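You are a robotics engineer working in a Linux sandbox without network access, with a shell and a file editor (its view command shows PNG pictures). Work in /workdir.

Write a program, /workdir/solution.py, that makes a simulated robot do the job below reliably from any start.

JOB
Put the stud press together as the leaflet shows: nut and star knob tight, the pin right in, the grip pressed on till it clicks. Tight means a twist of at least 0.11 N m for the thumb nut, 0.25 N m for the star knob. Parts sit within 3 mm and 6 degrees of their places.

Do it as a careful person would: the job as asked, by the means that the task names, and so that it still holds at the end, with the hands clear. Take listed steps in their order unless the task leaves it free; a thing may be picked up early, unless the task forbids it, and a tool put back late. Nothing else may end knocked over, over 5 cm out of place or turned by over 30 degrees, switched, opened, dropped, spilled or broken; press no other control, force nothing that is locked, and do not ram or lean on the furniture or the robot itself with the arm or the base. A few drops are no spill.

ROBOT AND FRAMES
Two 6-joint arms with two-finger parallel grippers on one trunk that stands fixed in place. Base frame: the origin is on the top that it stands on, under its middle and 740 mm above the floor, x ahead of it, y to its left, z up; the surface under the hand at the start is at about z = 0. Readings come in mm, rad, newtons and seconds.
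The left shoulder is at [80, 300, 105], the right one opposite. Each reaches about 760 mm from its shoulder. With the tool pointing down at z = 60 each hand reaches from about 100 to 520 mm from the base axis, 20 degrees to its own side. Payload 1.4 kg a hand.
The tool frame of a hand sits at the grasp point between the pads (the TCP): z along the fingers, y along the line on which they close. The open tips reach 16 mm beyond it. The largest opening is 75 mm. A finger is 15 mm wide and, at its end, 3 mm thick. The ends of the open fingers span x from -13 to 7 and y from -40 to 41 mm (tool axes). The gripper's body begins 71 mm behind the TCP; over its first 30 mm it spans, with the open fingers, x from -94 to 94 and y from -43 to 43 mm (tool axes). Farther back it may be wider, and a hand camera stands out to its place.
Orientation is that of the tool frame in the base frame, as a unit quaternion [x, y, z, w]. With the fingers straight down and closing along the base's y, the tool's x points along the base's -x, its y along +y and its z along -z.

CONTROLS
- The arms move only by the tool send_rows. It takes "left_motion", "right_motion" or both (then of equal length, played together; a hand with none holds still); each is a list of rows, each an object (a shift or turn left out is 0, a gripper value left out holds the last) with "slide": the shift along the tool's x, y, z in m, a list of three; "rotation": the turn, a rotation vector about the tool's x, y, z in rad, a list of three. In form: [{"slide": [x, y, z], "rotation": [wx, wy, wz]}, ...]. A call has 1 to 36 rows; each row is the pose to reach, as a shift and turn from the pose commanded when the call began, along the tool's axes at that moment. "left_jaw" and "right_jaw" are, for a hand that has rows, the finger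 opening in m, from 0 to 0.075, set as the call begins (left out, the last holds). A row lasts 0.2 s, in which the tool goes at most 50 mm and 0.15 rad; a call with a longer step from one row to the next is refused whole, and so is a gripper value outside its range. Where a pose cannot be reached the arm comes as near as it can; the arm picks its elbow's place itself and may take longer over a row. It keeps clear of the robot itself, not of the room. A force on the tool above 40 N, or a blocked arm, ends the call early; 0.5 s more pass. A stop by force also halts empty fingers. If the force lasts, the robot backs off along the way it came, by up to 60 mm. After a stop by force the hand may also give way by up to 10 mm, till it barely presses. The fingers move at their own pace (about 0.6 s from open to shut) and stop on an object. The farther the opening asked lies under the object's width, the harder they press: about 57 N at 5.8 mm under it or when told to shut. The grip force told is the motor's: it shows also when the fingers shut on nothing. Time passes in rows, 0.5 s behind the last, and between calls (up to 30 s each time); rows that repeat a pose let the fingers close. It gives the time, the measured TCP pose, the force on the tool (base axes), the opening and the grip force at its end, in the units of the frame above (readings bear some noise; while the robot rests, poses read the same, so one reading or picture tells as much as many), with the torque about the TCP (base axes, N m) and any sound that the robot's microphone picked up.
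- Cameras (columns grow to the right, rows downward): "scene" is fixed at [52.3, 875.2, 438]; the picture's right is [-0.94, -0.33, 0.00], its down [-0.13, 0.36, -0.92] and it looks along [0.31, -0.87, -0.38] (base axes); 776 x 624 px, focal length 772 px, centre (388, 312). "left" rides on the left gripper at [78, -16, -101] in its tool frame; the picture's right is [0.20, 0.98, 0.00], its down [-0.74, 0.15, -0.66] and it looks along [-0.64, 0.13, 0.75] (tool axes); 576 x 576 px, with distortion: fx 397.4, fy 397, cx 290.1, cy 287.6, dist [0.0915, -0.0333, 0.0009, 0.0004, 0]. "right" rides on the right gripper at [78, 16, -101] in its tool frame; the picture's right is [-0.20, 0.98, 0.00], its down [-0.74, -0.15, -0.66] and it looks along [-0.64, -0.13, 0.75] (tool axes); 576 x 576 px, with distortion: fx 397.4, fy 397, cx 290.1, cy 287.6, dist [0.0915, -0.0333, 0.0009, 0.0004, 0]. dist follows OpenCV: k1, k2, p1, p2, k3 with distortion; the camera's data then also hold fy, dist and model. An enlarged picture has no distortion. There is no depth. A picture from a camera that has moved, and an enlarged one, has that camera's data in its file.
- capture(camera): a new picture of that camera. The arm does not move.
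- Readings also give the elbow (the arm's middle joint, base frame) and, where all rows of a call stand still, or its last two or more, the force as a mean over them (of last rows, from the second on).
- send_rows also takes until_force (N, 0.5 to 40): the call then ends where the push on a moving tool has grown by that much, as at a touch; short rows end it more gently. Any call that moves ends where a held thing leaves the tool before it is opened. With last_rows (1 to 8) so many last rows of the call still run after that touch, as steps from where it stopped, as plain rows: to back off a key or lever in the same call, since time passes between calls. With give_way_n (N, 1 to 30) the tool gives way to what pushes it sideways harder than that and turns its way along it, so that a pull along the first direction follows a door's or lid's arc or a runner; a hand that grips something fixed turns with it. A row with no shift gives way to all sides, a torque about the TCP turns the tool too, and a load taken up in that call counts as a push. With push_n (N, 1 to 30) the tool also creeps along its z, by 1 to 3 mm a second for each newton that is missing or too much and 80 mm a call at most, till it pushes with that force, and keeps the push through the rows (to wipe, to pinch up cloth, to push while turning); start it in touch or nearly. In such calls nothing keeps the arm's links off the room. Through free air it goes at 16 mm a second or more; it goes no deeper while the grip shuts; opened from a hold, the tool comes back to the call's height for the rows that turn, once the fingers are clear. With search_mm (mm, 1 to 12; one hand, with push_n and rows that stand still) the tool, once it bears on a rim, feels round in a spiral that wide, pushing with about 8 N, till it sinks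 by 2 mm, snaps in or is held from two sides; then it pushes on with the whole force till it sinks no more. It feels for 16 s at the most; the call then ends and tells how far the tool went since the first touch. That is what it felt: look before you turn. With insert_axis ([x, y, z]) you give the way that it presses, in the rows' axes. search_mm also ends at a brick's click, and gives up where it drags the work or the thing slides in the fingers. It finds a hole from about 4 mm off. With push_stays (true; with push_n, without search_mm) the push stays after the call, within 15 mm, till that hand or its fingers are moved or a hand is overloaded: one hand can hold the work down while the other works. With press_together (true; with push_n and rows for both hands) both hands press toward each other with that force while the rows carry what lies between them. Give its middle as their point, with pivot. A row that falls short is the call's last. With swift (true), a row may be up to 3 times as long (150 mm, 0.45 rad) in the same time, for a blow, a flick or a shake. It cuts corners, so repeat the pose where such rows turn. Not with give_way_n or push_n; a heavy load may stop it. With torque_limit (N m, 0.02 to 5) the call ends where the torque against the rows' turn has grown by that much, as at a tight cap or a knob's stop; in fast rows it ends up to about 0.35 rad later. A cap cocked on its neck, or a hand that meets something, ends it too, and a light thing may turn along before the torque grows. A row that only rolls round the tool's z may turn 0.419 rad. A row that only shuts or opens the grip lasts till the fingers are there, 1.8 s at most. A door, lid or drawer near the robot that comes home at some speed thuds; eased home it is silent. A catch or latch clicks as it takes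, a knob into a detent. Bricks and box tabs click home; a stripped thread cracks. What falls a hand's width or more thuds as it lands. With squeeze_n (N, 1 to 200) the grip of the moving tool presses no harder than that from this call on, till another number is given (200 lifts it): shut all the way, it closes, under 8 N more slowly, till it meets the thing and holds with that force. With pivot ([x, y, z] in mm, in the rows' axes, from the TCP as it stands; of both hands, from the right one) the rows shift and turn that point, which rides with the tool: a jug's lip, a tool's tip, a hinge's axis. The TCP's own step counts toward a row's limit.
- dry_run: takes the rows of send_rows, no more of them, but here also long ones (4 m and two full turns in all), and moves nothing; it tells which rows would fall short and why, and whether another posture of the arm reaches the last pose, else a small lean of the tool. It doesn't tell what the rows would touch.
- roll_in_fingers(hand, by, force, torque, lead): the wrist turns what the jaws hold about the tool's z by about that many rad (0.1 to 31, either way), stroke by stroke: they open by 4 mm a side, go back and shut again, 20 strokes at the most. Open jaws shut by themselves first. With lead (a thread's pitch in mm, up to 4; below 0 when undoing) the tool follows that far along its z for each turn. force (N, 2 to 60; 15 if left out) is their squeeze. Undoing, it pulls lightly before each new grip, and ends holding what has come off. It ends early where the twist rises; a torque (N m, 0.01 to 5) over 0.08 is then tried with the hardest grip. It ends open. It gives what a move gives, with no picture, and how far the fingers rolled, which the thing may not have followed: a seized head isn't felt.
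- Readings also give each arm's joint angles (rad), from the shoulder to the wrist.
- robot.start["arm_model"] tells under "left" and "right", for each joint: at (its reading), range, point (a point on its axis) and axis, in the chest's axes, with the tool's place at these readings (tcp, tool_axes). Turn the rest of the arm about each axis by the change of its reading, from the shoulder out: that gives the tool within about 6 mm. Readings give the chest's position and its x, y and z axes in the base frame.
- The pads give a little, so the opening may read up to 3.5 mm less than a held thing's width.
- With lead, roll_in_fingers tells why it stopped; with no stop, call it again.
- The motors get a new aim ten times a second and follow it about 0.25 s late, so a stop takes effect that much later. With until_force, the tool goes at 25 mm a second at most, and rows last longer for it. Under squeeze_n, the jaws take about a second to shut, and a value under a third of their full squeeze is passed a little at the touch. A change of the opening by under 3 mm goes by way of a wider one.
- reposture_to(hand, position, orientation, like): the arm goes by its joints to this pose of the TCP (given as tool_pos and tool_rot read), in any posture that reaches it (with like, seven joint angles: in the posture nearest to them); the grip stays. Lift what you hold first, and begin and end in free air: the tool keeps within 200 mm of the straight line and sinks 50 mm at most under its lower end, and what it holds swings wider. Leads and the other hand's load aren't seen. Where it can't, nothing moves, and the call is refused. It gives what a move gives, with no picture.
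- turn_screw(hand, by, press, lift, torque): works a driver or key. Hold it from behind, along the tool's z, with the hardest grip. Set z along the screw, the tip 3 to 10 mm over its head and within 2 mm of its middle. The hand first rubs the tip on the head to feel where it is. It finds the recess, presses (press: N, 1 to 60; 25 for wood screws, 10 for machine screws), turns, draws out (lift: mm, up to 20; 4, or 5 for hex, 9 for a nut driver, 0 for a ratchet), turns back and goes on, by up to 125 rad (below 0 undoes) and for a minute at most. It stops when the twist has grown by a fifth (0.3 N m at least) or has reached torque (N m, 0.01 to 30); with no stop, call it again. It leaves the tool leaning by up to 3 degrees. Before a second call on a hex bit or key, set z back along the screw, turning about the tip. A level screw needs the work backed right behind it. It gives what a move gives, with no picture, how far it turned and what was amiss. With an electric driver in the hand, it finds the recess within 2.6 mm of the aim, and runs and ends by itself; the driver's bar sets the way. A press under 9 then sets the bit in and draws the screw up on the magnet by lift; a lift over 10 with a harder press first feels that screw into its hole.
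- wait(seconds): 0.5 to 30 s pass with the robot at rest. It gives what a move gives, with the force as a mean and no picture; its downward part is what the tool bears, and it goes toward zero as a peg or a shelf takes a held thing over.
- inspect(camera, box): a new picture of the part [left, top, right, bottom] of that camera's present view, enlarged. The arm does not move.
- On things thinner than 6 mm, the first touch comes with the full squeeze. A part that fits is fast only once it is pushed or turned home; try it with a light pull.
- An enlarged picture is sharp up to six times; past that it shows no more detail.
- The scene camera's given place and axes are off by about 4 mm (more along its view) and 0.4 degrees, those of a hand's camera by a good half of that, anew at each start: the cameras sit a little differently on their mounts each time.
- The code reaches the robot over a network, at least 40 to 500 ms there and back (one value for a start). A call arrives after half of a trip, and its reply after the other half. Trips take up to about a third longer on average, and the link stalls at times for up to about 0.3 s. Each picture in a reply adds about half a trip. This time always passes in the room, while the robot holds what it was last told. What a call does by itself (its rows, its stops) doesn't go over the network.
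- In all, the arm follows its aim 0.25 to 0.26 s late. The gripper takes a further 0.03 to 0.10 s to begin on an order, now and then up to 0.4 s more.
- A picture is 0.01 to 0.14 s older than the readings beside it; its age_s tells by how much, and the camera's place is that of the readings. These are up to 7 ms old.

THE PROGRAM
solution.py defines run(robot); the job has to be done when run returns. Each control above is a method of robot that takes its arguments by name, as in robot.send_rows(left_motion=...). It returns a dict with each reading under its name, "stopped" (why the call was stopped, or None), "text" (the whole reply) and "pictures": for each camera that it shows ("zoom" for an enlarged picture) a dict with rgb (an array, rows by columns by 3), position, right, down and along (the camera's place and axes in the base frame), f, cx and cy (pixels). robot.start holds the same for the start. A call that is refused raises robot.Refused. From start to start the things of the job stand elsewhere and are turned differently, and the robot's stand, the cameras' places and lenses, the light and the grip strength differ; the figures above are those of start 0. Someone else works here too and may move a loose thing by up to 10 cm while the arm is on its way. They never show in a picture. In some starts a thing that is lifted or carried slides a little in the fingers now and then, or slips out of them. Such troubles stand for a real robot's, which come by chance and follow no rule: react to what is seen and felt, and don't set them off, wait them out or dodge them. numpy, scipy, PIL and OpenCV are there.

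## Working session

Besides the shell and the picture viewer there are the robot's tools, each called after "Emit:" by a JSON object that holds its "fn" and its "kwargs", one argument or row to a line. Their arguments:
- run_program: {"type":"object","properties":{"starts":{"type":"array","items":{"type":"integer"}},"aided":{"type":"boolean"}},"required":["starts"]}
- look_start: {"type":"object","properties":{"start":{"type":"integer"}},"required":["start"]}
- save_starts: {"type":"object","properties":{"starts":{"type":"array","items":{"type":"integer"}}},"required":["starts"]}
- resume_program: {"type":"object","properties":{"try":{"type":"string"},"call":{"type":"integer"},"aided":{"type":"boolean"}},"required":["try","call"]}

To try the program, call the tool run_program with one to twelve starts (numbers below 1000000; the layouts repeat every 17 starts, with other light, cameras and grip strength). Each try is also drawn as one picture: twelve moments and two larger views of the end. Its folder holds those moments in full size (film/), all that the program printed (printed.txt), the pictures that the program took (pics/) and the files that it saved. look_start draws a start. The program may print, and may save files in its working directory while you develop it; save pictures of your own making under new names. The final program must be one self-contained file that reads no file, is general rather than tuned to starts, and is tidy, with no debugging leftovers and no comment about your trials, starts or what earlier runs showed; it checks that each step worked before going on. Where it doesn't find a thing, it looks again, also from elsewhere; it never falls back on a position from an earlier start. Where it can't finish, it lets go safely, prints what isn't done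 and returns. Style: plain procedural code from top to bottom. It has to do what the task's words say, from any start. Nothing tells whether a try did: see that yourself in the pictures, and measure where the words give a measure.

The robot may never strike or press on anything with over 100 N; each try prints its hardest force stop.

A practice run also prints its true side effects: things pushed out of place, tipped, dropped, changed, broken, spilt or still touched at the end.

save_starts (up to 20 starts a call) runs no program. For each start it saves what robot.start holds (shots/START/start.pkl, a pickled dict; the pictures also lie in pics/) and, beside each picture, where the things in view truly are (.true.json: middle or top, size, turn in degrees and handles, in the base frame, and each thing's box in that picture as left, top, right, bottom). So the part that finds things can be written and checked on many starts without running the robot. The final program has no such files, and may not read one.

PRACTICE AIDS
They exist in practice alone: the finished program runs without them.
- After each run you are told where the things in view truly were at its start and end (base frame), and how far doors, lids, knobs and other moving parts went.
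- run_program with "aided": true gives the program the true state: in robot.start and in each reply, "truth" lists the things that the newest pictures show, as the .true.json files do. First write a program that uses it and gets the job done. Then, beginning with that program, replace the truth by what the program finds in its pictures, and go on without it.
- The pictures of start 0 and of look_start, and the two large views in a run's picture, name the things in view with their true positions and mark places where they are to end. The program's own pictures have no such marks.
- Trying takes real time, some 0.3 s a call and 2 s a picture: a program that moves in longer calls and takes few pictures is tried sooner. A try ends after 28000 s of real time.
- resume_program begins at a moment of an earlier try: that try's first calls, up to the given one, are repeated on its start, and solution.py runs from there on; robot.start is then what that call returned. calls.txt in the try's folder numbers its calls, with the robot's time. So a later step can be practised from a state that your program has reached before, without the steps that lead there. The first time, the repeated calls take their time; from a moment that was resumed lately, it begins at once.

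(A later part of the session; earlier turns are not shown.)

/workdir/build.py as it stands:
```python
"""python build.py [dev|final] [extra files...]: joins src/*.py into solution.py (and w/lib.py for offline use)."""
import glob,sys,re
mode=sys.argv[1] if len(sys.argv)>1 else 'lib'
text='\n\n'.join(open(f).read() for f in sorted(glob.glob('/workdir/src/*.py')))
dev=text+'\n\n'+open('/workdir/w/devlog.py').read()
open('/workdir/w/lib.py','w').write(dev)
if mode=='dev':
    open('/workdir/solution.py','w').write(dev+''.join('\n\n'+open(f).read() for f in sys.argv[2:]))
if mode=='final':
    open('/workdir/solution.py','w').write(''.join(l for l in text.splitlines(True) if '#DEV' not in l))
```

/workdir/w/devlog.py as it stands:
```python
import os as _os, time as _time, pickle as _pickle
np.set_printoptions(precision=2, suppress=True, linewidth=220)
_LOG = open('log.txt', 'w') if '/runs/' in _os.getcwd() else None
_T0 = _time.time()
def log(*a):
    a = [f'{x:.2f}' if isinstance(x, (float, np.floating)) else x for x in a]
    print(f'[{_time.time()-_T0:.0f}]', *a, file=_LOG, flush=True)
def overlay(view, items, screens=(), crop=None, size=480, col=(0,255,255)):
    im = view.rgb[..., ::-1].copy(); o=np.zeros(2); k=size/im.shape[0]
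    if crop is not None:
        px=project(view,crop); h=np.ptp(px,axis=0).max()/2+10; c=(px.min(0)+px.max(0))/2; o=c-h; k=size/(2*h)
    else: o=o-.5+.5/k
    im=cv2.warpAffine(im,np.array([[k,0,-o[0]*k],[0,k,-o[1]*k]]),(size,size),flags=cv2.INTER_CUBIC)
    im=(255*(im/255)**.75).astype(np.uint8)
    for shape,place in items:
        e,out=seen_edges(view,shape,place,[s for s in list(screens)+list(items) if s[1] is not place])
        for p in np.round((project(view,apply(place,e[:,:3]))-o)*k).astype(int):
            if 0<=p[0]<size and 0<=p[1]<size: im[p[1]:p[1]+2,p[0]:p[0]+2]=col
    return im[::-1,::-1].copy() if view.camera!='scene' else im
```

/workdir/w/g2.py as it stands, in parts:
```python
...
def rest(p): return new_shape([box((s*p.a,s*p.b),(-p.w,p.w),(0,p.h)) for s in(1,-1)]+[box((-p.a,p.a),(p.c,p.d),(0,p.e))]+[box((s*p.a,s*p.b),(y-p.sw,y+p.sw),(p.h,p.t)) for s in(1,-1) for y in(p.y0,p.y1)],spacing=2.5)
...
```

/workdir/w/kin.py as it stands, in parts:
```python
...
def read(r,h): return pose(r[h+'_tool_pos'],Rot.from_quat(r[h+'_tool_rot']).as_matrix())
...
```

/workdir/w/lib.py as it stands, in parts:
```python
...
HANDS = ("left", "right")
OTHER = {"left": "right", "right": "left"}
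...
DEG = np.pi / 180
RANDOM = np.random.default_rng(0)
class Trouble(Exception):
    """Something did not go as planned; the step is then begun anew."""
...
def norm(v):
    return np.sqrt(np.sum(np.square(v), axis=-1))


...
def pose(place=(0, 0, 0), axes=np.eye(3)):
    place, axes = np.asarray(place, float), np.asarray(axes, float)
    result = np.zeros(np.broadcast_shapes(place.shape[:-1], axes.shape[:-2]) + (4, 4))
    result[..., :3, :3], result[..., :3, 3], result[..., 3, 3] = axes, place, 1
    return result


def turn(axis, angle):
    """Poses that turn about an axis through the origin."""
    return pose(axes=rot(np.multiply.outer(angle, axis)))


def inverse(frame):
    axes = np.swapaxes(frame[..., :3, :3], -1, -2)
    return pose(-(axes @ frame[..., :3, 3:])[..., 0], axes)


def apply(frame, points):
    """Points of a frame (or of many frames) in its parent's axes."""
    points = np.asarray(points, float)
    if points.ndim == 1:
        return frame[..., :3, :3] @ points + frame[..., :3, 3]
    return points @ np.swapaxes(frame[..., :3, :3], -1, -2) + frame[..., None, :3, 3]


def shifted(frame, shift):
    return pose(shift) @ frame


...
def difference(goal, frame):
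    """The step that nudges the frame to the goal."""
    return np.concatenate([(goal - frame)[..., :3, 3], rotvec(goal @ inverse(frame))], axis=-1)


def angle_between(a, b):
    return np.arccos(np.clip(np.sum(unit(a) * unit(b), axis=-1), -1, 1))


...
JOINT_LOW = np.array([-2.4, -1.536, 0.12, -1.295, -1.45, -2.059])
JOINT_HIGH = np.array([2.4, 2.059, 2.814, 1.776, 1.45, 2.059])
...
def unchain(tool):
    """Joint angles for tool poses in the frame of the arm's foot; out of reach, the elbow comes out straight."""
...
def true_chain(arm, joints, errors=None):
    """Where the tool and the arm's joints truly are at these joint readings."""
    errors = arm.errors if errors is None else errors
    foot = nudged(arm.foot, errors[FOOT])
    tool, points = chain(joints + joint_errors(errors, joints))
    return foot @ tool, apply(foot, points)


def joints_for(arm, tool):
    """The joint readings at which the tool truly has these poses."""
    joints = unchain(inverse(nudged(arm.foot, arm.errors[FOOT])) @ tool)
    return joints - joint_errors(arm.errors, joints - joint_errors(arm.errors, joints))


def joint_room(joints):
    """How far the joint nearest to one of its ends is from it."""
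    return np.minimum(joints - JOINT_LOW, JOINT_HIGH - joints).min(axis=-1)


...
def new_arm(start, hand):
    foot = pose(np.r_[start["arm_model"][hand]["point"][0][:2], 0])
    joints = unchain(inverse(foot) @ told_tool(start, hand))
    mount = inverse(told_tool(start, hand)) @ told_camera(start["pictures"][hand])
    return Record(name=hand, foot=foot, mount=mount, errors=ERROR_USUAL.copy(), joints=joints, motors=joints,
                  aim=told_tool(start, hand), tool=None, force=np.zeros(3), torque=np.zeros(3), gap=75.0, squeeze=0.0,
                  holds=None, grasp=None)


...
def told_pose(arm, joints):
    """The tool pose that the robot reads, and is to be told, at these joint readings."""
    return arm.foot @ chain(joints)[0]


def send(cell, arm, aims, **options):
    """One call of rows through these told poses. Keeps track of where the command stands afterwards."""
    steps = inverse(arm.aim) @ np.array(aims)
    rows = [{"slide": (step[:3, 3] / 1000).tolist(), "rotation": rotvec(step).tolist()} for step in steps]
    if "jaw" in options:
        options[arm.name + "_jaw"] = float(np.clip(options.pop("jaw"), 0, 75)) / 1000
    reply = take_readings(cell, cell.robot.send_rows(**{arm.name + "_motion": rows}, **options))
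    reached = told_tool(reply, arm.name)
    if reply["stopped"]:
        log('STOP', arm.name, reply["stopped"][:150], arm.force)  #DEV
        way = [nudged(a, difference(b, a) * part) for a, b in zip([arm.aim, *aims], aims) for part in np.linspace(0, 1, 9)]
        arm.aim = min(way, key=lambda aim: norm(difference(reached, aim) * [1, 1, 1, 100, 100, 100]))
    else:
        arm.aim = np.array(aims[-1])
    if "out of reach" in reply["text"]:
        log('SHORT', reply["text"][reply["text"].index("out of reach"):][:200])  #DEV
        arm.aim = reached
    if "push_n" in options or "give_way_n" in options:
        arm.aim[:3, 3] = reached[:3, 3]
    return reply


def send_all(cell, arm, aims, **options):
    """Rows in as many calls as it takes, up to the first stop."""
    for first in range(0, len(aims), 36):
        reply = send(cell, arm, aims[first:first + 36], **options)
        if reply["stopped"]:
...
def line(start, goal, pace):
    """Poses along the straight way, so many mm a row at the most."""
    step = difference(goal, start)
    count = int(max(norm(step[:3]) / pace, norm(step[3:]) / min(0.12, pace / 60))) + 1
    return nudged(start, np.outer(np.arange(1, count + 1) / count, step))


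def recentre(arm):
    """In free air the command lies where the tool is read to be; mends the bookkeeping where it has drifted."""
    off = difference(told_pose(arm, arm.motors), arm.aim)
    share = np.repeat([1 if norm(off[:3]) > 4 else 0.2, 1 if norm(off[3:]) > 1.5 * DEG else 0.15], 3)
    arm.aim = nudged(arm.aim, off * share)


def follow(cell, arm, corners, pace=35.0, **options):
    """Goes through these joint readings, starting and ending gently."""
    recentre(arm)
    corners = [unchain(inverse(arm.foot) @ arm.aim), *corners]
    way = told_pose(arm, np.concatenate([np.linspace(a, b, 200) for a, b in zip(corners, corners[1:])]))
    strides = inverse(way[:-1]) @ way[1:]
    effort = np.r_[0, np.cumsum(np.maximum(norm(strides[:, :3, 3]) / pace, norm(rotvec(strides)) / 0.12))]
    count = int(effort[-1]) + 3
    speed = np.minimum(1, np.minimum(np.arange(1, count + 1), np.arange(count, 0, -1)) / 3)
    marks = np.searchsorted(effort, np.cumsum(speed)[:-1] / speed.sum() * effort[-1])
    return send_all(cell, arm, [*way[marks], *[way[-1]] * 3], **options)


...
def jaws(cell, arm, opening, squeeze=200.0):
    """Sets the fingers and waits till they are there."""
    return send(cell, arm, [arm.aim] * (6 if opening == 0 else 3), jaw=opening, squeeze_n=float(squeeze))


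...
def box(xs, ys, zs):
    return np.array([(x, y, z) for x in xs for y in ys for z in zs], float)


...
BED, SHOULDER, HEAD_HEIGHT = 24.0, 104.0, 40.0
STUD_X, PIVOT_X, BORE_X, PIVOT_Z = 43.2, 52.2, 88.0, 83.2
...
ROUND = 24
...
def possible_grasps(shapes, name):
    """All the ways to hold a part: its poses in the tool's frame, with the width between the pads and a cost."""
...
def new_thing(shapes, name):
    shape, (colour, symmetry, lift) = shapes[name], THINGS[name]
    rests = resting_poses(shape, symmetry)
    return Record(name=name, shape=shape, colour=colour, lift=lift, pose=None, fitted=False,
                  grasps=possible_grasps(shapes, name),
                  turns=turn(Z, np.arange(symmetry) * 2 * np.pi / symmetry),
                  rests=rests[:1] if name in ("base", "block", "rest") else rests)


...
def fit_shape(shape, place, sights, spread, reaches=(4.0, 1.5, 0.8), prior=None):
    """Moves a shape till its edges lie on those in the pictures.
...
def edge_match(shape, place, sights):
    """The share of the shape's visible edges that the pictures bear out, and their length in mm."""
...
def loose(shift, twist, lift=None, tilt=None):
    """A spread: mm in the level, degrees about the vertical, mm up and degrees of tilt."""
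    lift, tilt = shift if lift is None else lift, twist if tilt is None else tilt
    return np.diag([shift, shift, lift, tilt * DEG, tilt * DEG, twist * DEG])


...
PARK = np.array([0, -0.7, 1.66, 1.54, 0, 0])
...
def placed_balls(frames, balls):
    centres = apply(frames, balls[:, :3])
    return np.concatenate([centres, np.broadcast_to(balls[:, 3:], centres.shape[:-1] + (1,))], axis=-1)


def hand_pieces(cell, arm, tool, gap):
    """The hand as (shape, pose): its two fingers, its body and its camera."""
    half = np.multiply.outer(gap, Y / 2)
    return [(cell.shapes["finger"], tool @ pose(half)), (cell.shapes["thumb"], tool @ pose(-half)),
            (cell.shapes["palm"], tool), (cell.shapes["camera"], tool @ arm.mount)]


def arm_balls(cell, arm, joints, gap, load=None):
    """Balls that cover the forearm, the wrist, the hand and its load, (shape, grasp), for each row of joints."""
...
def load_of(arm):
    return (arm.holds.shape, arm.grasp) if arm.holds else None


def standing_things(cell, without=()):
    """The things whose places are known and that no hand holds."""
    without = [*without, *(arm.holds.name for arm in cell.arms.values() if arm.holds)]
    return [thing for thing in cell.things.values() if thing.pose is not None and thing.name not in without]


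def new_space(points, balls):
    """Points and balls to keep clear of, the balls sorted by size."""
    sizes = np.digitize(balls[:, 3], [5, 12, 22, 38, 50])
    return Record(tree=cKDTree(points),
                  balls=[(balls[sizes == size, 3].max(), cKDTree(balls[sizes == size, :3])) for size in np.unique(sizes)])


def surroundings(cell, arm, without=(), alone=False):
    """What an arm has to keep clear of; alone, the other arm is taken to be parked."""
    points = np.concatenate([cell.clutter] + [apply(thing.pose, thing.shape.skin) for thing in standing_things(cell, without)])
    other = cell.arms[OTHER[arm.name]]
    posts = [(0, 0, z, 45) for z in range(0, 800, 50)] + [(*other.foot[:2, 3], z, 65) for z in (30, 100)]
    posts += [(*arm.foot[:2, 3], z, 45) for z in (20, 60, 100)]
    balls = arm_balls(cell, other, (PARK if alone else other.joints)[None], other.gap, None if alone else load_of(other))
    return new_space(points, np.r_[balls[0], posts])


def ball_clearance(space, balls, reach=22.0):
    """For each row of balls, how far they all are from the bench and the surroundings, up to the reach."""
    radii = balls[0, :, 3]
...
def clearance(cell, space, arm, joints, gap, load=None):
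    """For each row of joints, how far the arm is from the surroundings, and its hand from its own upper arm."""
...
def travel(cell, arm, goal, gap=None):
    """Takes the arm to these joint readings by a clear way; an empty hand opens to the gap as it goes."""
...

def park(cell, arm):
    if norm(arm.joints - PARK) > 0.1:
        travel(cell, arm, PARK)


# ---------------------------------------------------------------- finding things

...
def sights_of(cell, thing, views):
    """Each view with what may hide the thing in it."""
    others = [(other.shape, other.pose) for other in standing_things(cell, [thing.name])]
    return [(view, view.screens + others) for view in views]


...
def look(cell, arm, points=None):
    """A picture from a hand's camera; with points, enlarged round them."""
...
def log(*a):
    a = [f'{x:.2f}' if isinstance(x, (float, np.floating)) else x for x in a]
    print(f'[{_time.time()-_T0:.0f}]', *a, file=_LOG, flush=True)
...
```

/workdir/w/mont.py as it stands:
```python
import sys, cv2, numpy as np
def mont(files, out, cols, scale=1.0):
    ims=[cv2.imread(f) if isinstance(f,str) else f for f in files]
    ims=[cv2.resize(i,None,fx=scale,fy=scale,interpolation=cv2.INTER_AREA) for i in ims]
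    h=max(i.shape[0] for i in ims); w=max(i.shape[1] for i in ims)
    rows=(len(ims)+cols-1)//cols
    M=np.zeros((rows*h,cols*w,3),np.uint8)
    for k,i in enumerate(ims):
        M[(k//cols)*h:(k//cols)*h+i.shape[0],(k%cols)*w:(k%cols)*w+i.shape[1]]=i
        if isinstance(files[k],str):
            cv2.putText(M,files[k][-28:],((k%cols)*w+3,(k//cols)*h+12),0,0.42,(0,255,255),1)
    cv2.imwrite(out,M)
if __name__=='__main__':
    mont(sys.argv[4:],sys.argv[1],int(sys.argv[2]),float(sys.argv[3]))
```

```bash
cd /workdir && python3 - <<'E'
import re
def sub(f,a,b):
    s=open(f).read(); assert s.count(a)==1,(f,a,s.count(a)); open(f,'w').write(s.replace(a,b))
open('w/ed.py','w').write('''import glob
def sub(n,a,b):
    f=glob.glob(f'/workdir/src/{n:02d}_*.py')[0]
    s=open(f).read(); assert s.count(a)==1,(f,a,s.count(a)); open(f,'w').write(s.replace(a,b))
def func(n,name,text):
    """replace a top-level function (or append it)"""
    import re
    f=glob.glob(f'/workdir/src/{n:02d}_*.py')[0]; s=open(f).read()
    m=re.search(r'^def '+name+r'\\(.*?(?=\\n\\n\\n\\S|\\Z)',s,re.S|re.M); text=text.strip('\\n')
    if m is None: s=s.rstrip('\\n')+'\\n\\n\\n'+text
    elif text: s=s[:m.start()]+text+s[m.end():]
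    else: s=s[:m.start()].rstrip('\\n')+s[m.end():]
    open(f,'w').write(s.rstrip('\\n')+'\\n')
''')
import sys; sys.path.insert(0,'w')
from ed import *
sub(2,"holds=None, grasp=None)","trim=np.zeros(6), holds=None, grasp=None, width=0.0, stays=False, booked=[])")
sub(3,'''        arm.aim[:3, 3] = reached[:3, 3]
    return reply
''','''        arm.aim[:3, 3] = reached[:3, 3]
    for each in cell.arms.values():
        if each.holds and each.gap < 0.1 * each.width:
            lost, each.holds, each.stays = each.holds, None, False
            lost.pose = None
            raise Trouble(f"the {lost.name} slipped out of the fingers")
    return reply
''')
sub(3,"corners = [unchain(inverse(arm.foot) @ arm.aim), *corners]","corners = [unchain(inverse(arm.foot) @ arm.aim), *np.clip(corners + arm.trim, JOINT_LOW, JOINT_HIGH)]")
sub(3,'''    recentre(arm)
''','''    if not arm.holds:
        arm.trim = np.zeros(6)
        recentre(arm)
''')
func(3,'nudge','')
func(3,'slide','''
def commanded(arm):
    """The true tool pose that the present command stands for."""
    return true_chain(arm, unchain(inverse(arm.foot) @ arm.aim) - arm.trim)[0]


def trace(cell, arm, tools, **options):
    """Goes through true tool poses, a row each."""
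    aims = told_pose(arm, np.clip(joints_for(arm, np.array(tools)) + arm.trim, JOINT_LOW, JOINT_HIGH))
    return send_all(cell, arm, [*aims, aims[-1], aims[-1]], **options)


def slide(cell, arm, goal, pace=6.0, **options):
    """Goes straight to a true tool pose."""
    return trace(cell, arm, line(commanded(arm), goal, pace), **options)
''')
func(3,'settle','''
def settle(cell, arm, goal, within=0.4, tries=8):
    """Goes to a true tool pose in free air, and takes out what the soft joints leave at the TCP or a held part's tip."""
    tip = arm.grasp if arm.holds else np.eye(4)
    for _ in range(tries):
        slide(cell, arm, goal)
        miss = difference(goal @ tip, arm.tool @ tip)
        log('    settle', miss[:3], miss[3:] / DEG, (joints_for(arm, goal) - arm.joints) / DEG, arm.trim / DEG)  #DEV
        if norm(miss[:3]) < within and norm(miss[3:]) < (0.5 + within) * DEG:
            break
        arm.trim = np.clip(arm.trim + 0.8 * (joints_for(arm, goal) - arm.joints), -0.12, 0.12)
''')
func(8,'surroundings','''
def surroundings(cell, arm, without=(), alone=False):
    """What an arm has to keep clear of; alone, the other arm is taken to be parked unless it has to stay."""
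    points = np.concatenate([cell.clutter] + [apply(thing.pose, thing.shape.skin) for thing in standing_things(cell, without)])
    other = cell.arms[OTHER[arm.name]]
    posts = [(0, 0, z, 45) for z in range(0, 800, 50)] + [(*other.foot[:2, 3], z, 65) for z in (30, 100)]
    posts += [(*arm.foot[:2, 3], z, 45) for z in (20, 60, 100)]
    joints = PARK if alone and not other.stays else other.joints
    load = load_of(other) if other.holds and other.holds.name not in without else None
    balls = arm_balls(cell, other, np.array([joints, *other.booked]), other.gap, load)
    return new_space(points, np.r_[balls.reshape(-1, 4), posts])
''')
func(8,'park','''
def park(cell, arm):
    """Takes an arm out of the way, unless it has to stay where it is."""
    if not arm.stays and norm(arm.joints - PARK) > 0.1:
        travel(cell, arm, PARK)
''')
sub(6,"pose=None, fitted=False,","pose=None, checked=False, fitted=False,")
E
cat > src/11_planning.py <<'E'
# ---------------------------------------------------------------- the steps, and choosing grasps for them

def new_step(title, host, seat, way, depth, hands=HANDS, twist=0.0, pitch=0.0):
    """A part's place on its host, the way out of it, and how far along that way it first meets the press.

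    A part that is screwed on also has the twist to tighten it with and its thread's pitch.
    """
    return Record(title=title, host=host, seat=seat, way=way, depth=depth, hands=hands, twist=twist, pitch=pitch)


STEPS = {
    "die": new_step("the lower die in the base", "base", pose([BORE_X, 0, BED - 10]), Z, 10),
    "guide": new_step("the edge guide on its stud", "base", pose([STUD_X, 0, BED]), Z, 13),
    "nut": new_step("the thumb nut tight", "base", pose([STUD_X, 0, BED + 4]), Z, 9, twist=0.2, pitch=1.0),
    "head": new_step("the head on the column", "base", pose([0, 0, SHOULDER]), Z, 39.5),
    "knob": new_step("the star knob tight", "base", pose([0, 0, SHOULDER + HEAD_HEIGHT]), Z, 11, twist=0.4, pitch=1.25),
    "spring": new_step("the spring over the bore", "head", pose([BORE_X, 0, HEAD_HEIGHT]), Z, 0),
    "ram": new_step("the ram through the spring", "head", pose([BORE_X, 0, HEAD_HEIGHT - 74]), Z, 100),
    "lever": new_step("the lever in its fork", "head", pose([PIVOT_X, 0, PIVOT_Z]) @ turn(Y, -10.5 * DEG), Z, 24, ["right"]),
    "pin": new_step("the pin right in", "head", pose([PIVOT_X, 18.5, PIVOT_Z]) @ turn(X, np.pi / 2), -Y, 31, ["left"]),
    "grip": new_step("the grip clicked on", "lever", pose([124.5, 0, 0]) @ turn(Y, np.pi / 2), X, 35.5),
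}
HOVER, BACK, SPARE, STROKE = 18.0, 36.0, 14.0, 72 * DEG
REGRASP_COST = 3.0


def seat_of(cell, thing):
    """A part's place and the way out of it, in the base frame."""
    step = STEPS[thing.name]
    host = cell.things[step.host].pose
    return host @ step.seat, host[:3, :3] @ step.way


def off_seat(cell, thing):
    """How far a part is out of its place along the way, how far beside that line, and by what angle it is askew."""
    seat, way = seat_of(cell, thing)
    miss = difference(thing.pose, seat)
    askew = norm(miss[3:]) if len(thing.turns) == 1 else angle_between(thing.pose[:3, 2], seat[:3, 2])
    return miss[:3] @ way, norm(np.cross(miss[:3], way)), askew


def lift_for(cell, thing):
    """The shift that frees a lying part of the press, its holder or its neighbours."""
    out, beside, askew = off_seat(cell, thing)
    if out < STEPS[thing.name].depth + 5 and beside < 10 and askew < 0.5:
        return seat_of(cell, thing)[1] * (STEPS[thing.name].depth + HOVER - out)
    low, block = apply(thing.pose, thing.shape.corners)[:, 2].min(), cell.things["block"].pose
    by_block = block is not None and norm((block - thing.pose)[:2, 3]) < 90
    return Z * (max(52 - low, 25) if by_block else 30)


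def handling_costs(cell, arm, space, tools, widths, lead):
    """What it costs to take or leave a part with each of these tool poses; infinite where it can't be done.

    The open hand comes and goes along its own axis, the shut one along the lead.
    """
    flat, gaps = tools.reshape(-1, 4, 4), np.minimum(np.broadcast_to(widths, tools.shape[:-2]).ravel() + SPARE, 75)
    costs, left = np.full(len(flat), np.inf), np.flatnonzero(apply(flat, box((-94, 8), (-43, 43), [-70]))[..., 2].min(axis=1) > 8)
    room, free = np.full(len(flat), np.inf), np.full(len(flat), np.inf)
    stages = [flat, flat @ pose(-BACK * Z), shifted(flat, lead)]
    for stage in stages:
        room[left] = np.minimum(room[left], joint_room(joints_for(arm, stage[left])))
        left = left[room[left] > 0.05]
    for stage, extra in zip(stages, (0, 2, 1)):
        for first in range(0, len(left), 300):
            rows = left[first:first + 300]
            free[rows] = np.minimum(free[rows], clearance(cell, space, arm, joints_for(arm, stage[rows]), gaps[rows]) - extra)
        left = left[free[left] > -0.3]
    costs[left] = 0.25 * np.maximum(6 - free[left], 0) + 6 * np.maximum(0.25 - room[left], 0)
    return costs.reshape(tools.shape[:-2])


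def seat_options(cell, arm, thing, grasps):
    """For each grasp and each way that the part may be turned in its place: the cost of fitting it, and the tool pose."""
    step, (seat, way) = STEPS[thing.name], seat_of(cell, thing)
    turns = turn(Z, np.arange(20) * STROKE / 4) if step.twist else thing.turns
    tools = seat @ turns @ inverse(grasps.poses)[:, None]
    costs = np.full(tools.shape[:2], np.inf)
    if arm.name in step.hands:
        space = surroundings(cell, arm, [thing.name], alone=True)
        costs = handling_costs(cell, arm, space, tools, grasps.widths[:, None], way * (step.depth + HOVER))
    if step.twist:
        costs = np.mean([np.roll(costs, k, axis=1) for k in range(5)], axis=0)
    return costs + grasps.costs[:, None] + (1.5 if step.twist else 0.8) * angle_between(tools[..., :3, 2], -way) ** 2, tools


def lying_options(cell, arm, thing, grasps, places, lead):
    """For each lying pose and grasp: the cost of taking or leaving the part, turned in the best way, and the tool pose."""
    turns = thing.turns[::2] if len(thing.turns) == ROUND and len(places) * len(grasps.costs) > 500 else thing.turns
    tools = places[:, None, None] @ turns @ inverse(grasps.poses)[:, None]
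    level = abs(tools[..., 2, 1]) < 0.55
    widths, costs = np.broadcast_to(grasps.widths[:, None], level.shape), np.full(level.shape, np.inf)
    costs[level] = handling_costs(cell, arm, surroundings(cell, arm, [thing.name], alone=True), tools[level], widths[level], lead)
    costs += 6 * tools[..., 2, 1] ** 2 + 0.3 * angle_between(tools[..., :3, 2], -Z) ** 2 + 0.5 * grasps.costs[:, None]
    best = costs.argmin(axis=2)
    return costs.min(axis=2), tools[*np.indices(best.shape), best]


def free_places(cell, thing, count):
    """Poses in which the part could be put down on an empty stretch of the bench."""
    others = [apply(other.pose, other.shape.skin) for other in standing_things(cell, [thing.name])]
    taken = cKDTree(np.concatenate([cell.clutter, *others])[:, :2])
    now = thing.pose[2, :3] if len(thing.turns) == 1 else thing.pose[2, 2] * Z
    odds = np.array([3.0 if rest[2, 2] > 0.99 or rest[2, :3] @ now > 0.95 else 1.0 for rest in thing.rests])
    odds *= [rest[2, 2] < 0.99 or thing.name not in ("pin", "ram", "grip") for rest in thing.rests]
    places = []
    for k in RANDOM.choice(len(odds), count, p=odds / odds.sum()):
        spots = RANDOM.uniform([170, -400], [480, 400], (40, 2))
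        room = np.minimum(taken.query(spots)[0] - thing.shape.radius, 65)
        best = np.argmax(room - 0.06 * abs(spots[:, 1]))
        if room[best] > 15:
            places.append(pose([*spots[best], 0]) @ turn(Z, RANDOM.uniform(0, 2 * np.pi)) @ thing.rests[k])
    return np.array(places).reshape(-1, 4, 4)


def side_by_side(cell, giver, given, taken):
    """For each grasp of the giving hand, which grasps of the other leave room between the two."""
    def balls(arm, grasps, spare):
        pieces = hand_pieces(cell, arm, inverse(grasps.poses), grasps.widths + spare)
        return np.concatenate([placed_balls(frames, shape.balls[::2]) for shape, frames in pieces], axis=1)

    theirs, result = balls(cell.arms[OTHER[giver.name]], taken, SPARE), []
    for own in balls(giver, given, 0):
        away, nearest = cKDTree(own[:, :3]).query(theirs[..., :3], distance_upper_bound=70)
        result.append((away - np.r_[own[:, 3], 0][nearest] - theirs[..., 3]).min(axis=1) > 12)
    return np.array(result)


def make_plan(cell, thing, count):
    """For each hand and grasp, the cost of getting the part from there to its place.

    On the way it may be put down in so many trial places and, if it is long, be handed over.
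    """
    grasps, places = thing.grasps, free_places(cell, thing, count)
    values = {arm.name: seat_options(cell, arm, thing, grasps)[0].min(axis=1) for arm in cell.arms.values()}
    lying = {arm.name: lying_options(cell, arm, thing, grasps, places, 30 * Z)[0] for arm in cell.arms.values()}
    long = thing.shape.radius > 85
    if long and thing.pairs is None:
        thing.pairs = side_by_side(cell, cell.arms["left"], grasps, grasps)
    for _ in range(4):
        onward = REGRASP_COST + np.minimum(*[(lying[hand] + values[hand]).min(axis=1) for hand in HANDS])
        for hand in HANDS:
            values[hand] = np.minimum(values[hand], (lying[hand] + onward[:, None]).min(axis=0, initial=np.inf))
            if long:
                passed = np.where(thing.pairs if hand == "left" else thing.pairs.T, values[OTHER[hand]], np.inf)
                values[hand] = np.minimum(values[hand], passed.min(axis=1) + grasps.costs + REGRASP_COST)
    return Record(values=values, places=places, onward=onward, long=long)


def meeting_pose(cell, giver, grasp, width):
    """A pose of the held part, high in the air, at which the other hand can take it with this grasp; or None."""
    taker, count = cell.arms[OTHER[giver.name]], 6000
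    places = pose(RANDOM.uniform([220, -200, 150], [450, 200, 380], (count, 3)), Rotation.random(count, RANDOM).as_matrix())
    places = places @ pose(-giver.holds.shape.middle)
    stages, room = pose(np.outer([0, -BACK], Z)), np.full(count, np.inf)
    for arm, held in ((giver, giver.grasp), (taker, grasp)):
        for stage in stages:
            room = np.minimum(room, joint_room(joints_for(arm, places @ inverse(held) @ stage)))
            places, room = places[room > 0.1], room[room > 0.1]
    spaces = [surroundings(cell, arm, [giver.holds.name], alone=True) for arm in (giver, taker)]
    for place in places[np.argsort(-room)][:60]:
        giving, taking = joints_for(giver, place @ inverse(giver.grasp) @ stages), joints_for(taker, place @ inverse(grasp) @ stages)
        between = new_space(np.zeros((1, 3)), arm_balls(cell, giver, giving, giver.width + SPARE).reshape(-1, 4))
        if (clearance(cell, spaces[0], giver, giving, 75.0, load_of(giver)).min() > 21
                and clearance(cell, spaces[1], taker, taking, 75.0).min() > 21
                and clearance(cell, between, taker, taking, width + SPARE).min() > 6):
            return place
    return None
E
cat > src/12_handling.py <<'E'
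# ---------------------------------------------------------------- taking, passing on and putting down

def outline_of(thing):
    return apply(thing.pose, thing.shape.bounds)


def held_screens(cell, without=None):
    return [(arm.holds.shape, arm.holds.pose) for arm in cell.arms.values() if arm.holds and arm.holds is not without]


def measure_grasp(cell, arm, views):
    """Finds how the part lies in the fingers; it may have slid or swung between the pads."""
    thing, axes = arm.holds, arm.tool[:3, :3]
    sights = [(view, screens + held_screens(cell, thing)) for view, screens in sights_of(cell, thing, views)]
    shifts, swings = ([2, 1, 2], [0.3, 4, 0.3]) if len(views) > 1 else ([0.5, 0.1, 0.5], [0.05, 2, 0.05])
    swings = axes * swings * DEG
    spread = np.block([[axes * shifts, np.cross(swings.T, (thing.pose - arm.tool)[:3, 3]).T], [np.zeros((3, 3)), swings]])
    best, place = 0.0, thing.pose
    for attempt in range(25):
        slip = pose(RANDOM.normal(size=3) * [4, 0, 4]) @ turn(Y, RANDOM.normal() * 0.2) if attempt else np.eye(4)
        found = fit_shape(thing.shape, arm.tool @ slip @ arm.grasp, sights, spread, (4.0, 2.0, 1.0, 0.6))
        match = edge_match(thing.shape, found, sights)[0]
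        if match > best + 0.02:
            best, place = match, found
        if best > (0.55 if attempt < 8 else 0.42):
            break
    log('  grasp', thing.name, len(views), 'match', best, attempt, difference(inverse(arm.tool) @ place, arm.grasp) / [1, 1, 1, DEG, DEG, DEG], 'gap', arm.gap)  #DEV
    show(cell, 'grasp', sights, thing, place)  #DEV
    if best > 0.25:
        arm.grasp, thing.pose = inverse(arm.tool) @ place, place
    return best


def take_hold(cell, arm, thing, grasp, width):
    """From in front of a part: makes sure that it is still there, goes in and shuts the fingers on it."""
    giver = cell.arms[OTHER[arm.name]]
    settle(cell, arm, thing.pose @ inverse(grasp) @ pose(-BACK * Z), 1.5)
    views = [look(cell, each, outline_of(thing)) for each in (arm, giver) if each is arm or each.holds is thing]
    sights = sights_of(cell, thing, views)
    place = fit_shape(thing.shape, thing.pose, sights, loose(2, 1) if len(views) > 1 else loose(2, 1, 0.02, 0.01))
    match, length = edge_match(thing.shape, place, sights)
    log('  hover', thing.name, arm.name, 'match', match, length, difference(place, thing.pose) / [1, 1, 1, DEG, DEG, DEG])  #DEV
    show(cell, 'hover', sights, thing, place)  #DEV
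    if match < 0.3 and length > 15:
        raise Trouble(f"the {thing.name} is no longer where it was")
    settle(cell, arm, place @ inverse(grasp) @ pose(-2 * Z), 1.0, 3)
    slide(cell, arm, place @ inverse(grasp))
    jaws(cell, arm, 0)
    log('  shut', arm.gap, 'of', width, arm.squeeze, difference(arm.tool, place @ inverse(grasp)) / [1, 1, 1, DEG, DEG, DEG])  #DEV
    if not max(width - 6, 0.1 * width) < arm.gap < width + 3:
        back_off(cell, arm, width)
        raise Trouble(f"the fingers missed the {thing.name}")
    arm.holds, arm.grasp, arm.width = thing, grasp, width


def back_off(cell, arm, width):
    """Opens the fingers and draws the hand back along its axis."""
    tool, arm.holds, arm.stays = arm.tool, None, False
    jaws(cell, arm, width + SPARE)
    arm.trim = unchain(inverse(arm.foot) @ arm.aim) - arm.motors
    slide(cell, arm, tool @ pose(-BACK * Z))


def pick_up(cell, arm, thing, tool, width):
    lift = lift_for(cell, thing)
    park(cell, cell.arms[OTHER[arm.name]])
    travel(cell, arm, joints_for(arm, tool @ pose(-BACK * Z)), width + SPARE)
    thing.checked = False
    take_hold(cell, arm, thing, inverse(tool) @ thing.pose, width)
    goal = shifted(arm.tool, lift)
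    slide(cell, arm, goal, 3.0)
    settle(cell, arm, goal, 2.5, 4)
    measure_grasp(cell, arm, [look(cell, arm, outline_of(thing))])


def put_down(cell, arm, tool):
    """Sets the held part on the bench, with the hand in about this pose."""
    place = tool @ arm.grasp
    park(cell, cell.arms[OTHER[arm.name]])
    travel(cell, arm, joints_for(arm, shifted(tool, 30 * Z)))
    settle(cell, arm, shifted(tool, 20 * Z), 1.5)
    measure_grasp(cell, arm, [look(cell, arm, outline_of(arm.holds))])
    settle(cell, arm, shifted(place, 5 * Z) @ inverse(arm.grasp), 1.0)
    slide(cell, arm, shifted(place, -2 * Z) @ inverse(arm.grasp), 1.5)
    thing = arm.holds
    back_off(cell, arm, arm.width)
    thing.pose = place


def hand_over(cell, giver, place, grasp, width):
    taker, thing = cell.arms[OTHER[giver.name]], giver.holds
    park(cell, taker)
    travel(cell, giver, joints_for(giver, place @ inverse(giver.grasp)))
    measure_grasp(cell, giver, [look(cell, giver, outline_of(thing))])
    settle(cell, giver, place @ inverse(giver.grasp), 2.0)
    travel(cell, taker, joints_for(taker, thing.pose @ inverse(grasp) @ pose(-BACK * Z)), width + SPARE)
    take_hold(cell, taker, thing, grasp, width)
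    back_off(cell, giver, giver.width)
    measure_grasp(cell, taker, [look(cell, arm, outline_of(thing)) for arm in (taker, giver)])


def holder_of(cell, thing):
    return next((arm for arm in cell.arms.values() if arm.holds is thing), None)


def present_grasp(arm):
    return Record(poses=arm.grasp[None], widths=np.array([arm.width]), costs=np.zeros(1))


def best_pick(cell, thing, plan):
    """The cheapest way to pick a lying part up: its cost, the move and the move's arguments."""
    options = []
    for arm in cell.arms.values():
        if not arm.holds:
            costs, tools = lying_options(cell, arm, thing, thing.grasps, thing.pose[None], lift_for(cell, thing))
            k = np.argmin(costs[0] + plan.values[arm.name])
            options.append((costs[0, k] + plan.values[arm.name][k], pick_up, (arm, thing, tools[0, k], thing.grasps.widths[k])))
    return min(options, key=lambda option: option[0])


def best_carry(cell, arm, plan):
    """The cheapest thing to do with a held part: its cost, the move (None: fit it) and the move's arguments."""
    thing, held = arm.holds, present_grasp(arm)
    costs, tools = seat_options(cell, arm, thing, held)
    options = [(costs.min(), None, (arm, tools[0, costs.argmin()]))]
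    if len(plan.places):
        costs, tools = lying_options(cell, arm, thing, held, plan.places, 30 * Z)
        k = np.argmin(costs[:, 0] + plan.onward)
        options.append((costs[k, 0] + plan.onward[k], put_down, (arm, tools[k, 0])))
    if plan.long:
        values = np.where(side_by_side(cell, arm, held, thing.grasps)[0], plan.values[OTHER[arm.name]] + REGRASP_COST, np.inf)
        for k in np.argsort(values)[:40]:
            grasp, width = thing.grasps.poses[k], thing.grasps.widths[k]
            if values[k] < min(option[0] for option in options) and (place := meeting_pose(cell, arm, grasp, width)) is not None:
                options.append((values[k], hand_over, (arm, place, grasp, width)))
    return min(options, key=lambda option: option[0])


def fetch(cell, thing):
    """Gets a part into a grasp in which it can be fitted. Gives the arm, and the tool's pose with the part in place."""
    plan = make_plan(cell, thing, 0)
    for _ in range(9):
        arm = holder_of(cell, thing)
        if not arm:
            locate(cell, thing)
        for count in (24, 90, None):
            cost, move, arguments = best_carry(cell, arm, plan) if arm else best_pick(cell, thing, plan)
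            if count is None or cost < (np.inf if len(plan.places) else 11 if plan.long else 7):
                break
            plan = make_plan(cell, thing, count)
        log(' plan', thing.name, cost, move and move.__name__, arguments[0].name, len(plan.places))  #DEV
        if not np.isfinite(cost):
            break
        if move is None:
            return arguments
        move(cell, *arguments)
    raise Trouble(f"no way was found to get the {thing.name} to its place")
E
python3 - <<'E'
import sys; sys.path.insert(0,'/workdir/w')
from ed import *
sub(6,"grasps=possible_grasps(shapes, name),","grasps=possible_grasps(shapes, name), pairs=None,")
E
cat > w/p2.py <<'E'
import os; os.environ['OPENBLAS_NUM_THREADS']='1'
from s1 import *
for s in map(int,sys.argv[1:]):
    cell=pickle.load(open(f'cell{s}.pkl','rb')); print('layout',s)
    for a in cell.arms.values(): a.__dict__.update(trim=np.zeros(6),width=0,stays=False,booked=[])
    for n in STEPS:
        t=cell.things[n]; t.pairs=None; t0=time.time()
        if n=='spring' and t.pose[2,2]<0: t.pose=t.pose@pose([0,0,26])@turn(X,np.pi)
        plan=make_plan(cell,t,0); out=[]
        for _ in range(9):
            arm=holder_of(cell,t)
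            for count in (24,90,None):
                cost,move,args=best_carry(cell,arm,plan) if arm else best_pick(cell,t,plan)
                if count is None or cost<(np.inf if len(plan.places) else 11 if plan.long else 7): break
                plan=make_plan(cell,t,count)
            a=args[0]; out.append(f'{a.name[0]}:{move and move.__name__} {cost:.1f}')
            if not np.isfinite(cost): break
            if move is None: out.append(f'w{a.width:.0f} z{args[1][:3,2].round(1)} x{args[1][:3,0].round(1)}'); break
            if move is pick_up: a.holds,a.grasp,a.width=t,inverse(args[2])@t.pose,args[3]
            if move is put_down: t.pose=args[1]@a.grasp; a.holds=None
            if move is hand_over: b=cell.arms[OTHER[a.name]]; a.holds=None; b.holds,b.grasp,b.width=t,args[2],args[3]
        print(' ',n,*out,len(plan.places),f'{time.time()-t0:.0f}s'); t.pose=seat_of(cell,t)[0]
        if n=='lever' and np.isfinite(cost): a.stays=True; a.joints=joints_for(a,args[1])
        else:
            for a in cell.arms.values(): a.holds=None; a.stays=False
E
python3 build.py && cd w && (python3 p2.py 0 2 3 4 > o1.txt 2>&1 & python3 p2.py 6 7 8 10 12 > o2.txt 2>&1; wait; cat o1.txt o2.txt)
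```

```text
layout 0
  die l:pick_up 3.4 l:None 1.2 w20 z[ 0. -0. -1.] x[-1.   0.3 -0. ] 0 1s
  guide l:pick_up 2.1 l:None 1.0 w4 z[ 0. -0. -1.] x[-1.  0. -0.] 0 0s
  nut l:pick_up 1.8 l:put_down 4.8 l:pick_up 1.8 l:None 0.7 w20 z[ 0. -0. -1.] x[-0.6  0.8 -0. ] 24 5s
  head l:pick_up 0.7 l:None 0.5 w25 z[-0.  -0.7 -0.7] x[ 0.   0.7 -0.7] 0 0s
  knob l:pick_up 1.7 l:None 0.6 w37 z[ 0.5 -0.2 -0.9] x[-0.8  0.3 -0.5] 0 1s
  spring l:pick_up 3.4 l:None 2.2 w18 z[ 0.5  0.1 -0.9] x[0.8 0.2 0.5] 0 1s
  ram r:pick_up 2.2 r:None 1.4 w23 z[ 0.3  0.9 -0.3] x[-0.1 -0.3 -1. ] 0 1s
  lever l:pick_up 7.3 l:hand_over 6.0 r:None 1.6 w15 z[ 0.5  0.8 -0.2] x[ 0.9 -0.5  0.1] 0 10s
  pin l:pick_up 2.4 l:None 1.4 w15 z[ 1.  -0.  -0.3] x[-0.3  0.  -1. ] 0 1s
  grip r:pick_up 2.9 r:None 2.0 w21 z[ 0.7 -0.1 -0.7] x[-0.  -1.   0.2] 0 3s
layout 2
  die l:pick_up 3.9 l:None 1.3 w20 z[ 0.1 -0.2 -1. ] x[-0.5  0.8 -0.3] 0 1s
  guide r:pick_up 2.1 r:None 1.1 w4 z[ 0. -0. -1.] x[-1.  0. -0.] 0 0s
  nut l:pick_up inf 90 24s
  head l:pick_up 5.1 l:put_down 4.7 r:pick_up 0.9 r:None 0.8 w25 z[ 0.   0.5 -0.9] x[-0.  -0.9 -0.5] 23 2s
  knob r:pick_up 9.8 r:put_down 7.4 l:pick_up 3.2 l:None 0.9 w37 z[ 0.7 -0.2 -0.7] x[-0.7  0.2 -0.7] 24 6s
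  spring r:pick_up 1.7 r:None 0.5 w18 z[ 0.2  0.7 -0.7] x[-0.2 -0.7 -0.7] 0 1s
  ram r:pick_up 0.7 r:None 0.5 w23 z[ 0.2  0.7 -0.7] x[-0.2 -0.7 -0.7] 0 2s
  lever l:pick_up 7.5 l:hand_over 5.6 r:None 1.9 w15 z[ 1.   0.3 -0. ] x[ 0.3 -1.   0.2] 0 13s
  pin l:pick_up 2.8 l:None 1.7 w15 z[ 0.9 -0.4 -0.2] x[-0.5 -0.7 -0.4] 0 1s
  grip r:pick_up 1.7 r:None 1.4 w21 z[ 0.5  0.1 -0.9] x[-0.1  1.   0. ] 0 3s
layout 3
  die r:pick_up 3.8 r:None 1.3 w20 z[ 0.1 -0.2 -1. ] x[-0.5  0.8 -0.3] 0 2s
  guide r:pick_up 2.1 r:None 1.0 w4 z[ 0. -0. -1.] x[-1. -0. -0.] 0 0s
  nut l:pick_up inf 90 20s
  head r:pick_up 2.2 r:None 1.0 w25 z[-0.   0.5 -0.9] x[-0.   0.9  0.5] 0 1s
  knob r:pick_up 9.2 r:put_down 6.5 l:pick_up 2.6 l:None 0.9 w37 z[ 0.6 -0.4 -0.7] x[-0.6  0.4 -0.7] 24 5s
  spring r:pick_up 1.7 r:None 0.5 w18 z[ 0.2  0.7 -0.7] x[-0.2 -0.7 -0.7] 0 1s
  ram r:pick_up 1.5 r:None 1.3 w23 z[ 0.2  0.7 -0.7] x[-0.2 -0.7 -0.7] 0 2s
  lever r:pick_up 11.2 r:hand_over 9.8 l:hand_over 5.4 r:None 2.2 w16 z[ 0.7  0.7 -0.1] x[ 0.7 -0.7  0.1] 23 15s
  pin l:pick_up 4.7 l:None 2.0 w15 z[ 0.7 -0.7 -0.2] x[-0.7 -0.7 -0.2] 0 1s
  grip r:pick_up 1.7 r:None 1.4 w21 z[ 0.7  0.1 -0.7] x[-0.2  1.   0. ] 0 2s
layout 4
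  die l:pick_up 3.7 l:None 1.2 w20 z[ 0. -0. -1.] x[-1.   0.3 -0. ] 0 2s
  guide r:pick_up 7.8 r:put_down 5.9 r:pick_up 2.3 r:None 1.2 w4 z[ 0. -0. -1.] x[-1.  0. -0.] 24 1s
  nut l:pick_up 1.8 l:put_down 4.8 l:pick_up 1.8 l:put_down 4.8 l:pick_up 1.8 l:put_down 4.8 l:pick_up 1.8 l:put_down 4.8 l:pick_up 1.8 24 8s
  head l:pick_up 10.1 l:put_down 7.7 l:pick_up 4.1 l:put_down 4.0 r:pick_up 0.7 r:None 0.5 w25 z[ 0.   0.7 -0.7] x[ 0.  -0.7 -0.7] 90 7s
  knob l:pick_up 1.6 l:None 0.4 w37 z[ 0.5 -0.2 -0.9] x[-0.8  0.3 -0.5] 0 2s
  spring r:pick_up 1.4 r:None 0.2 w18 z[ 0.   0.5 -0.9] x[ 0.  -0.9 -0.5] 0 1s
  ram r:pick_up 1.5 r:None 0.9 w23 z[ 0.   0.9 -0.5] x[ 0.  -0.5 -0.9] 0 2s
  lever l:pick_up 7.4 l:hand_over 5.9 r:None 2.0 w15 z[ 1.   0.3 -0. ] x[ 0.3 -0.9  0.2] 0 15s
  pin l:pick_up inf 90 18s
  grip r:pick_up 1.1 r:None 0.5 w21 z[ 0.5  0.6 -0.6] x[ 0.5 -0.8 -0.4] 0 3s
layout 6
  die l:pick_up 3.6 l:None 1.3 w20 z[ 0.3 -0.  -1. ] x[ 1.  -0.   0.3] 0 1s
  guide r:pick_up 2.4 r:None 1.1 w4 z[ 0.3 -0.  -1. ] x[-1.   0.  -0.3] 0 0s
  nut l:pick_up 2.7 l:put_down 5.7 l:pick_up 2.7 l:None 1.7 w20 z[ 0. -0. -1.] x[-0.6  0.8 -0. ] 24 5s
  head r:pick_up 1.1 r:None 0.2 w25 z[ 0.   0.5 -0.9] x[-0.  -0.9 -0.5] 0 0s
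  knob l:pick_up 5.8 l:None 2.6 w37 z[ 0.8 -0.6 -0.3] x[-0.2  0.2 -1. ] 0 1s
  spring r:pick_up 1.7 r:None 0.5 w18 z[ 0.   0.7 -0.7] x[-0.  -0.7 -0.7] 0 1s
  ram r:pick_up 0.7 r:None 0.5 w23 z[ 0.2  0.7 -0.7] x[-0.2 -0.7 -0.7] 0 1s
  lever r:pick_up 10.1 r:hand_over 8.7 l:hand_over 4.3 r:None 1.0 w8 z[ 0.   0.8 -0.6] x[-0.  -0.6 -0.8] 0 9s
  pin l:pick_up inf 90 12s
  grip r:pick_up 1.8 r:None 1.4 w21 z[ 0.7  0.1 -0.7] x[-0.2  1.   0. ] 0 1s
layout 7
  die l:pick_up 3.8 l:None 1.5 w20 z[ 0.3  0.1 -1. ] x[0.9 0.2 0.3] 0 1s
  guide r:pick_up 3.5 r:None 0.6 w52 z[ 0.   0.5 -0.9] x[-0.  -0.9 -0.5] 0 0s
  nut l:pick_up inf 90 43s
  head r:pick_up 3.9 r:None 1.1 w36 z[ 0.   0.5 -0.9] x[0.  0.9 0.5] 0 0s
  knob l:pick_up 1.6 l:None 0.5 w37 z[ 0.5 -0.2 -0.9] x[-0.8  0.3 -0.5] 0 2s
  spring r:pick_up 1.1 r:None 0.4 w18 z[ 0.   0.5 -0.9] x[0.  0.9 0.5] 0 1s
  ram r:pick_up 0.7 r:None 0.5 w23 z[ 0.2  0.7 -0.7] x[-0.2 -0.7 -0.7] 0 2s
  lever l:pick_up 7.7 l:hand_over 5.8 r:None 1.9 w15 z[ 0.7  0.7 -0.1] x[ 0.7 -0.7  0.1] 0 14s
  pin l:pick_up 3.3 l:None 2.0 w15 z[ 0.7 -0.6 -0.4] x[0.7 0.6 0.4] 0 1s
  grip r:pick_up 1.4 r:None 0.9 w21 z[ 0.4  0.4 -0.8] x[ 0.2 -0.9 -0.3] 0 3s
layout 8
  die l:pick_up 3.5 l:None 1.2 w20 z[-0. -0. -1.] x[-1.   0.3  0. ] 0 2s
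  guide l:pick_up 2.4 l:None 1.1 w4 z[ 0.3 -0.  -1. ] x[-1.  -0.  -0.3] 0 0s
  nut l:pick_up 1.8 l:put_down 4.8 l:pick_up 1.8 l:put_down 4.8 l:pick_up 1.8 l:put_down 4.8 l:pick_up 1.8 l:put_down 4.8 l:pick_up 1.8 24 17s
  head r:pick_up 0.7 r:None 0.5 w25 z[-0.   0.7 -0.7] x[ 0.  -0.7 -0.7] 0 0s
  knob l:pick_up 1.6 l:None 0.5 w37 z[ 0.5 -0.2 -0.9] x[-0.8  0.3 -0.5] 0 1s
  spring r:pick_up 2.2 r:None 0.5 w18 z[-0.2  0.7 -0.7] x[ 0.2 -0.7 -0.7] 0 1s
  ram r:pick_up 1.2 r:None 0.9 w23 z[-0.   0.9 -0.5] x[ 0.  -0.5 -0.9] 0 1s
  lever r:pick_up 9.3 r:hand_over 7.9 l:hand_over 3.5 r:None 0.4 w8 z[-0.   0.6 -0.8] x[ 0.  -0.8 -0.6] 0 10s
  pin l:pick_up 3.9 l:None 1.6 w15 z[ 0.9 -0.1 -0.5] x[-0.5 -0.2 -0.8] 0 1s
  grip r:pick_up 1.1 r:None 0.5 w21 z[ 0.7  0.7 -0.3] x[ 0.7 -0.7 -0.1] 0 3s
layout 10
  die l:pick_up 3.7 l:None 1.3 w20 z[ 0.3  0.1 -1. ] x[0.9 0.2 0.3] 0 1s
  guide l:pick_up 2.4 l:None 1.1 w4 z[ 0.3 -0.  -1. ] x[-1.   0.  -0.3] 0 0s
  nut l:pick_up inf 90 19s
  head r:pick_up 0.7 r:None 0.5 w25 z[ 0.   0.7 -0.7] x[-0.  -0.7 -0.7] 0 0s
  knob l:pick_up 1.6 l:None 0.4 w37 z[ 0.5 -0.2 -0.9] x[-0.8  0.3 -0.5] 0 1s
  spring r:pick_up 1.5 r:None 0.4 w18 z[ 0.   0.5 -0.9] x[-0.  -0.9 -0.5] 0 1s
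  ram r:pick_up 0.7 r:None 0.5 w23 z[ 0.2  0.7 -0.7] x[-0.2 -0.7 -0.7] 0 1s
  lever l:pick_up 8.0 l:hand_over 6.1 r:None 2.3 w15 z[ 0.9  0.5 -0.1] x[ 0.5 -0.9  0.2] 0 10s
  pin l:pick_up 2.8 l:None 1.7 w15 z[ 0.9 -0.4 -0.4] x[-0.5 -0.6 -0.6] 0 1s
  grip r:pick_up 1.4 r:None 0.9 w21 z[ 0.6  0.4 -0.7] x[ 0.4 -0.9 -0.2] 0 2s
layout 12
  die r:pick_up 3.8 r:None 1.3 w20 z[ 0.1 -0.2 -1. ] x[-0.5  0.8 -0.3] 0 1s
  guide l:pick_up 6.2 l:put_down 5.2 r:pick_up 2.1 r:None 1.0 w4 z[ 0. -0. -1.] x[-1.  0. -0.] 24 1s
  nut l:pick_up inf 90 19s
  head r:pick_up 0.7 r:None 0.5 w25 z[ 0.   0.7 -0.7] x[-0.  -0.7 -0.7] 0 0s
  knob l:pick_up 1.8 l:None 0.7 w37 z[ 0.5 -0.2 -0.9] x[-0.8  0.3 -0.5] 0 1s
  spring r:pick_up 1.4 r:None 0.7 w18 z[ 0.   0.5 -0.9] x[0.  0.9 0.5] 0 1s
  ram r:pick_up 1.3 r:None 1.1 w23 z[ 0.2  0.7 -0.7] x[-0.2 -0.7 -0.7] 0 2s
  lever r:pick_up 11.0 r:hand_over 9.6 l:hand_over 5.2 r:None 2.0 w16 z[ 0.9  0.5 -0.1] x[-0.5  0.9 -0.2] 24 13s
  pin l:pick_up 3.8 l:None 1.5 w15 z[ 1.  -0.2 -0.1] x[-0.3 -0.8 -0.5] 0 1s
  grip r:pick_up 1.6 r:None 1.4 w21 z[ 0.9  0.2 -0.3] x[-0.2  1.  -0.1] 0 3s
```

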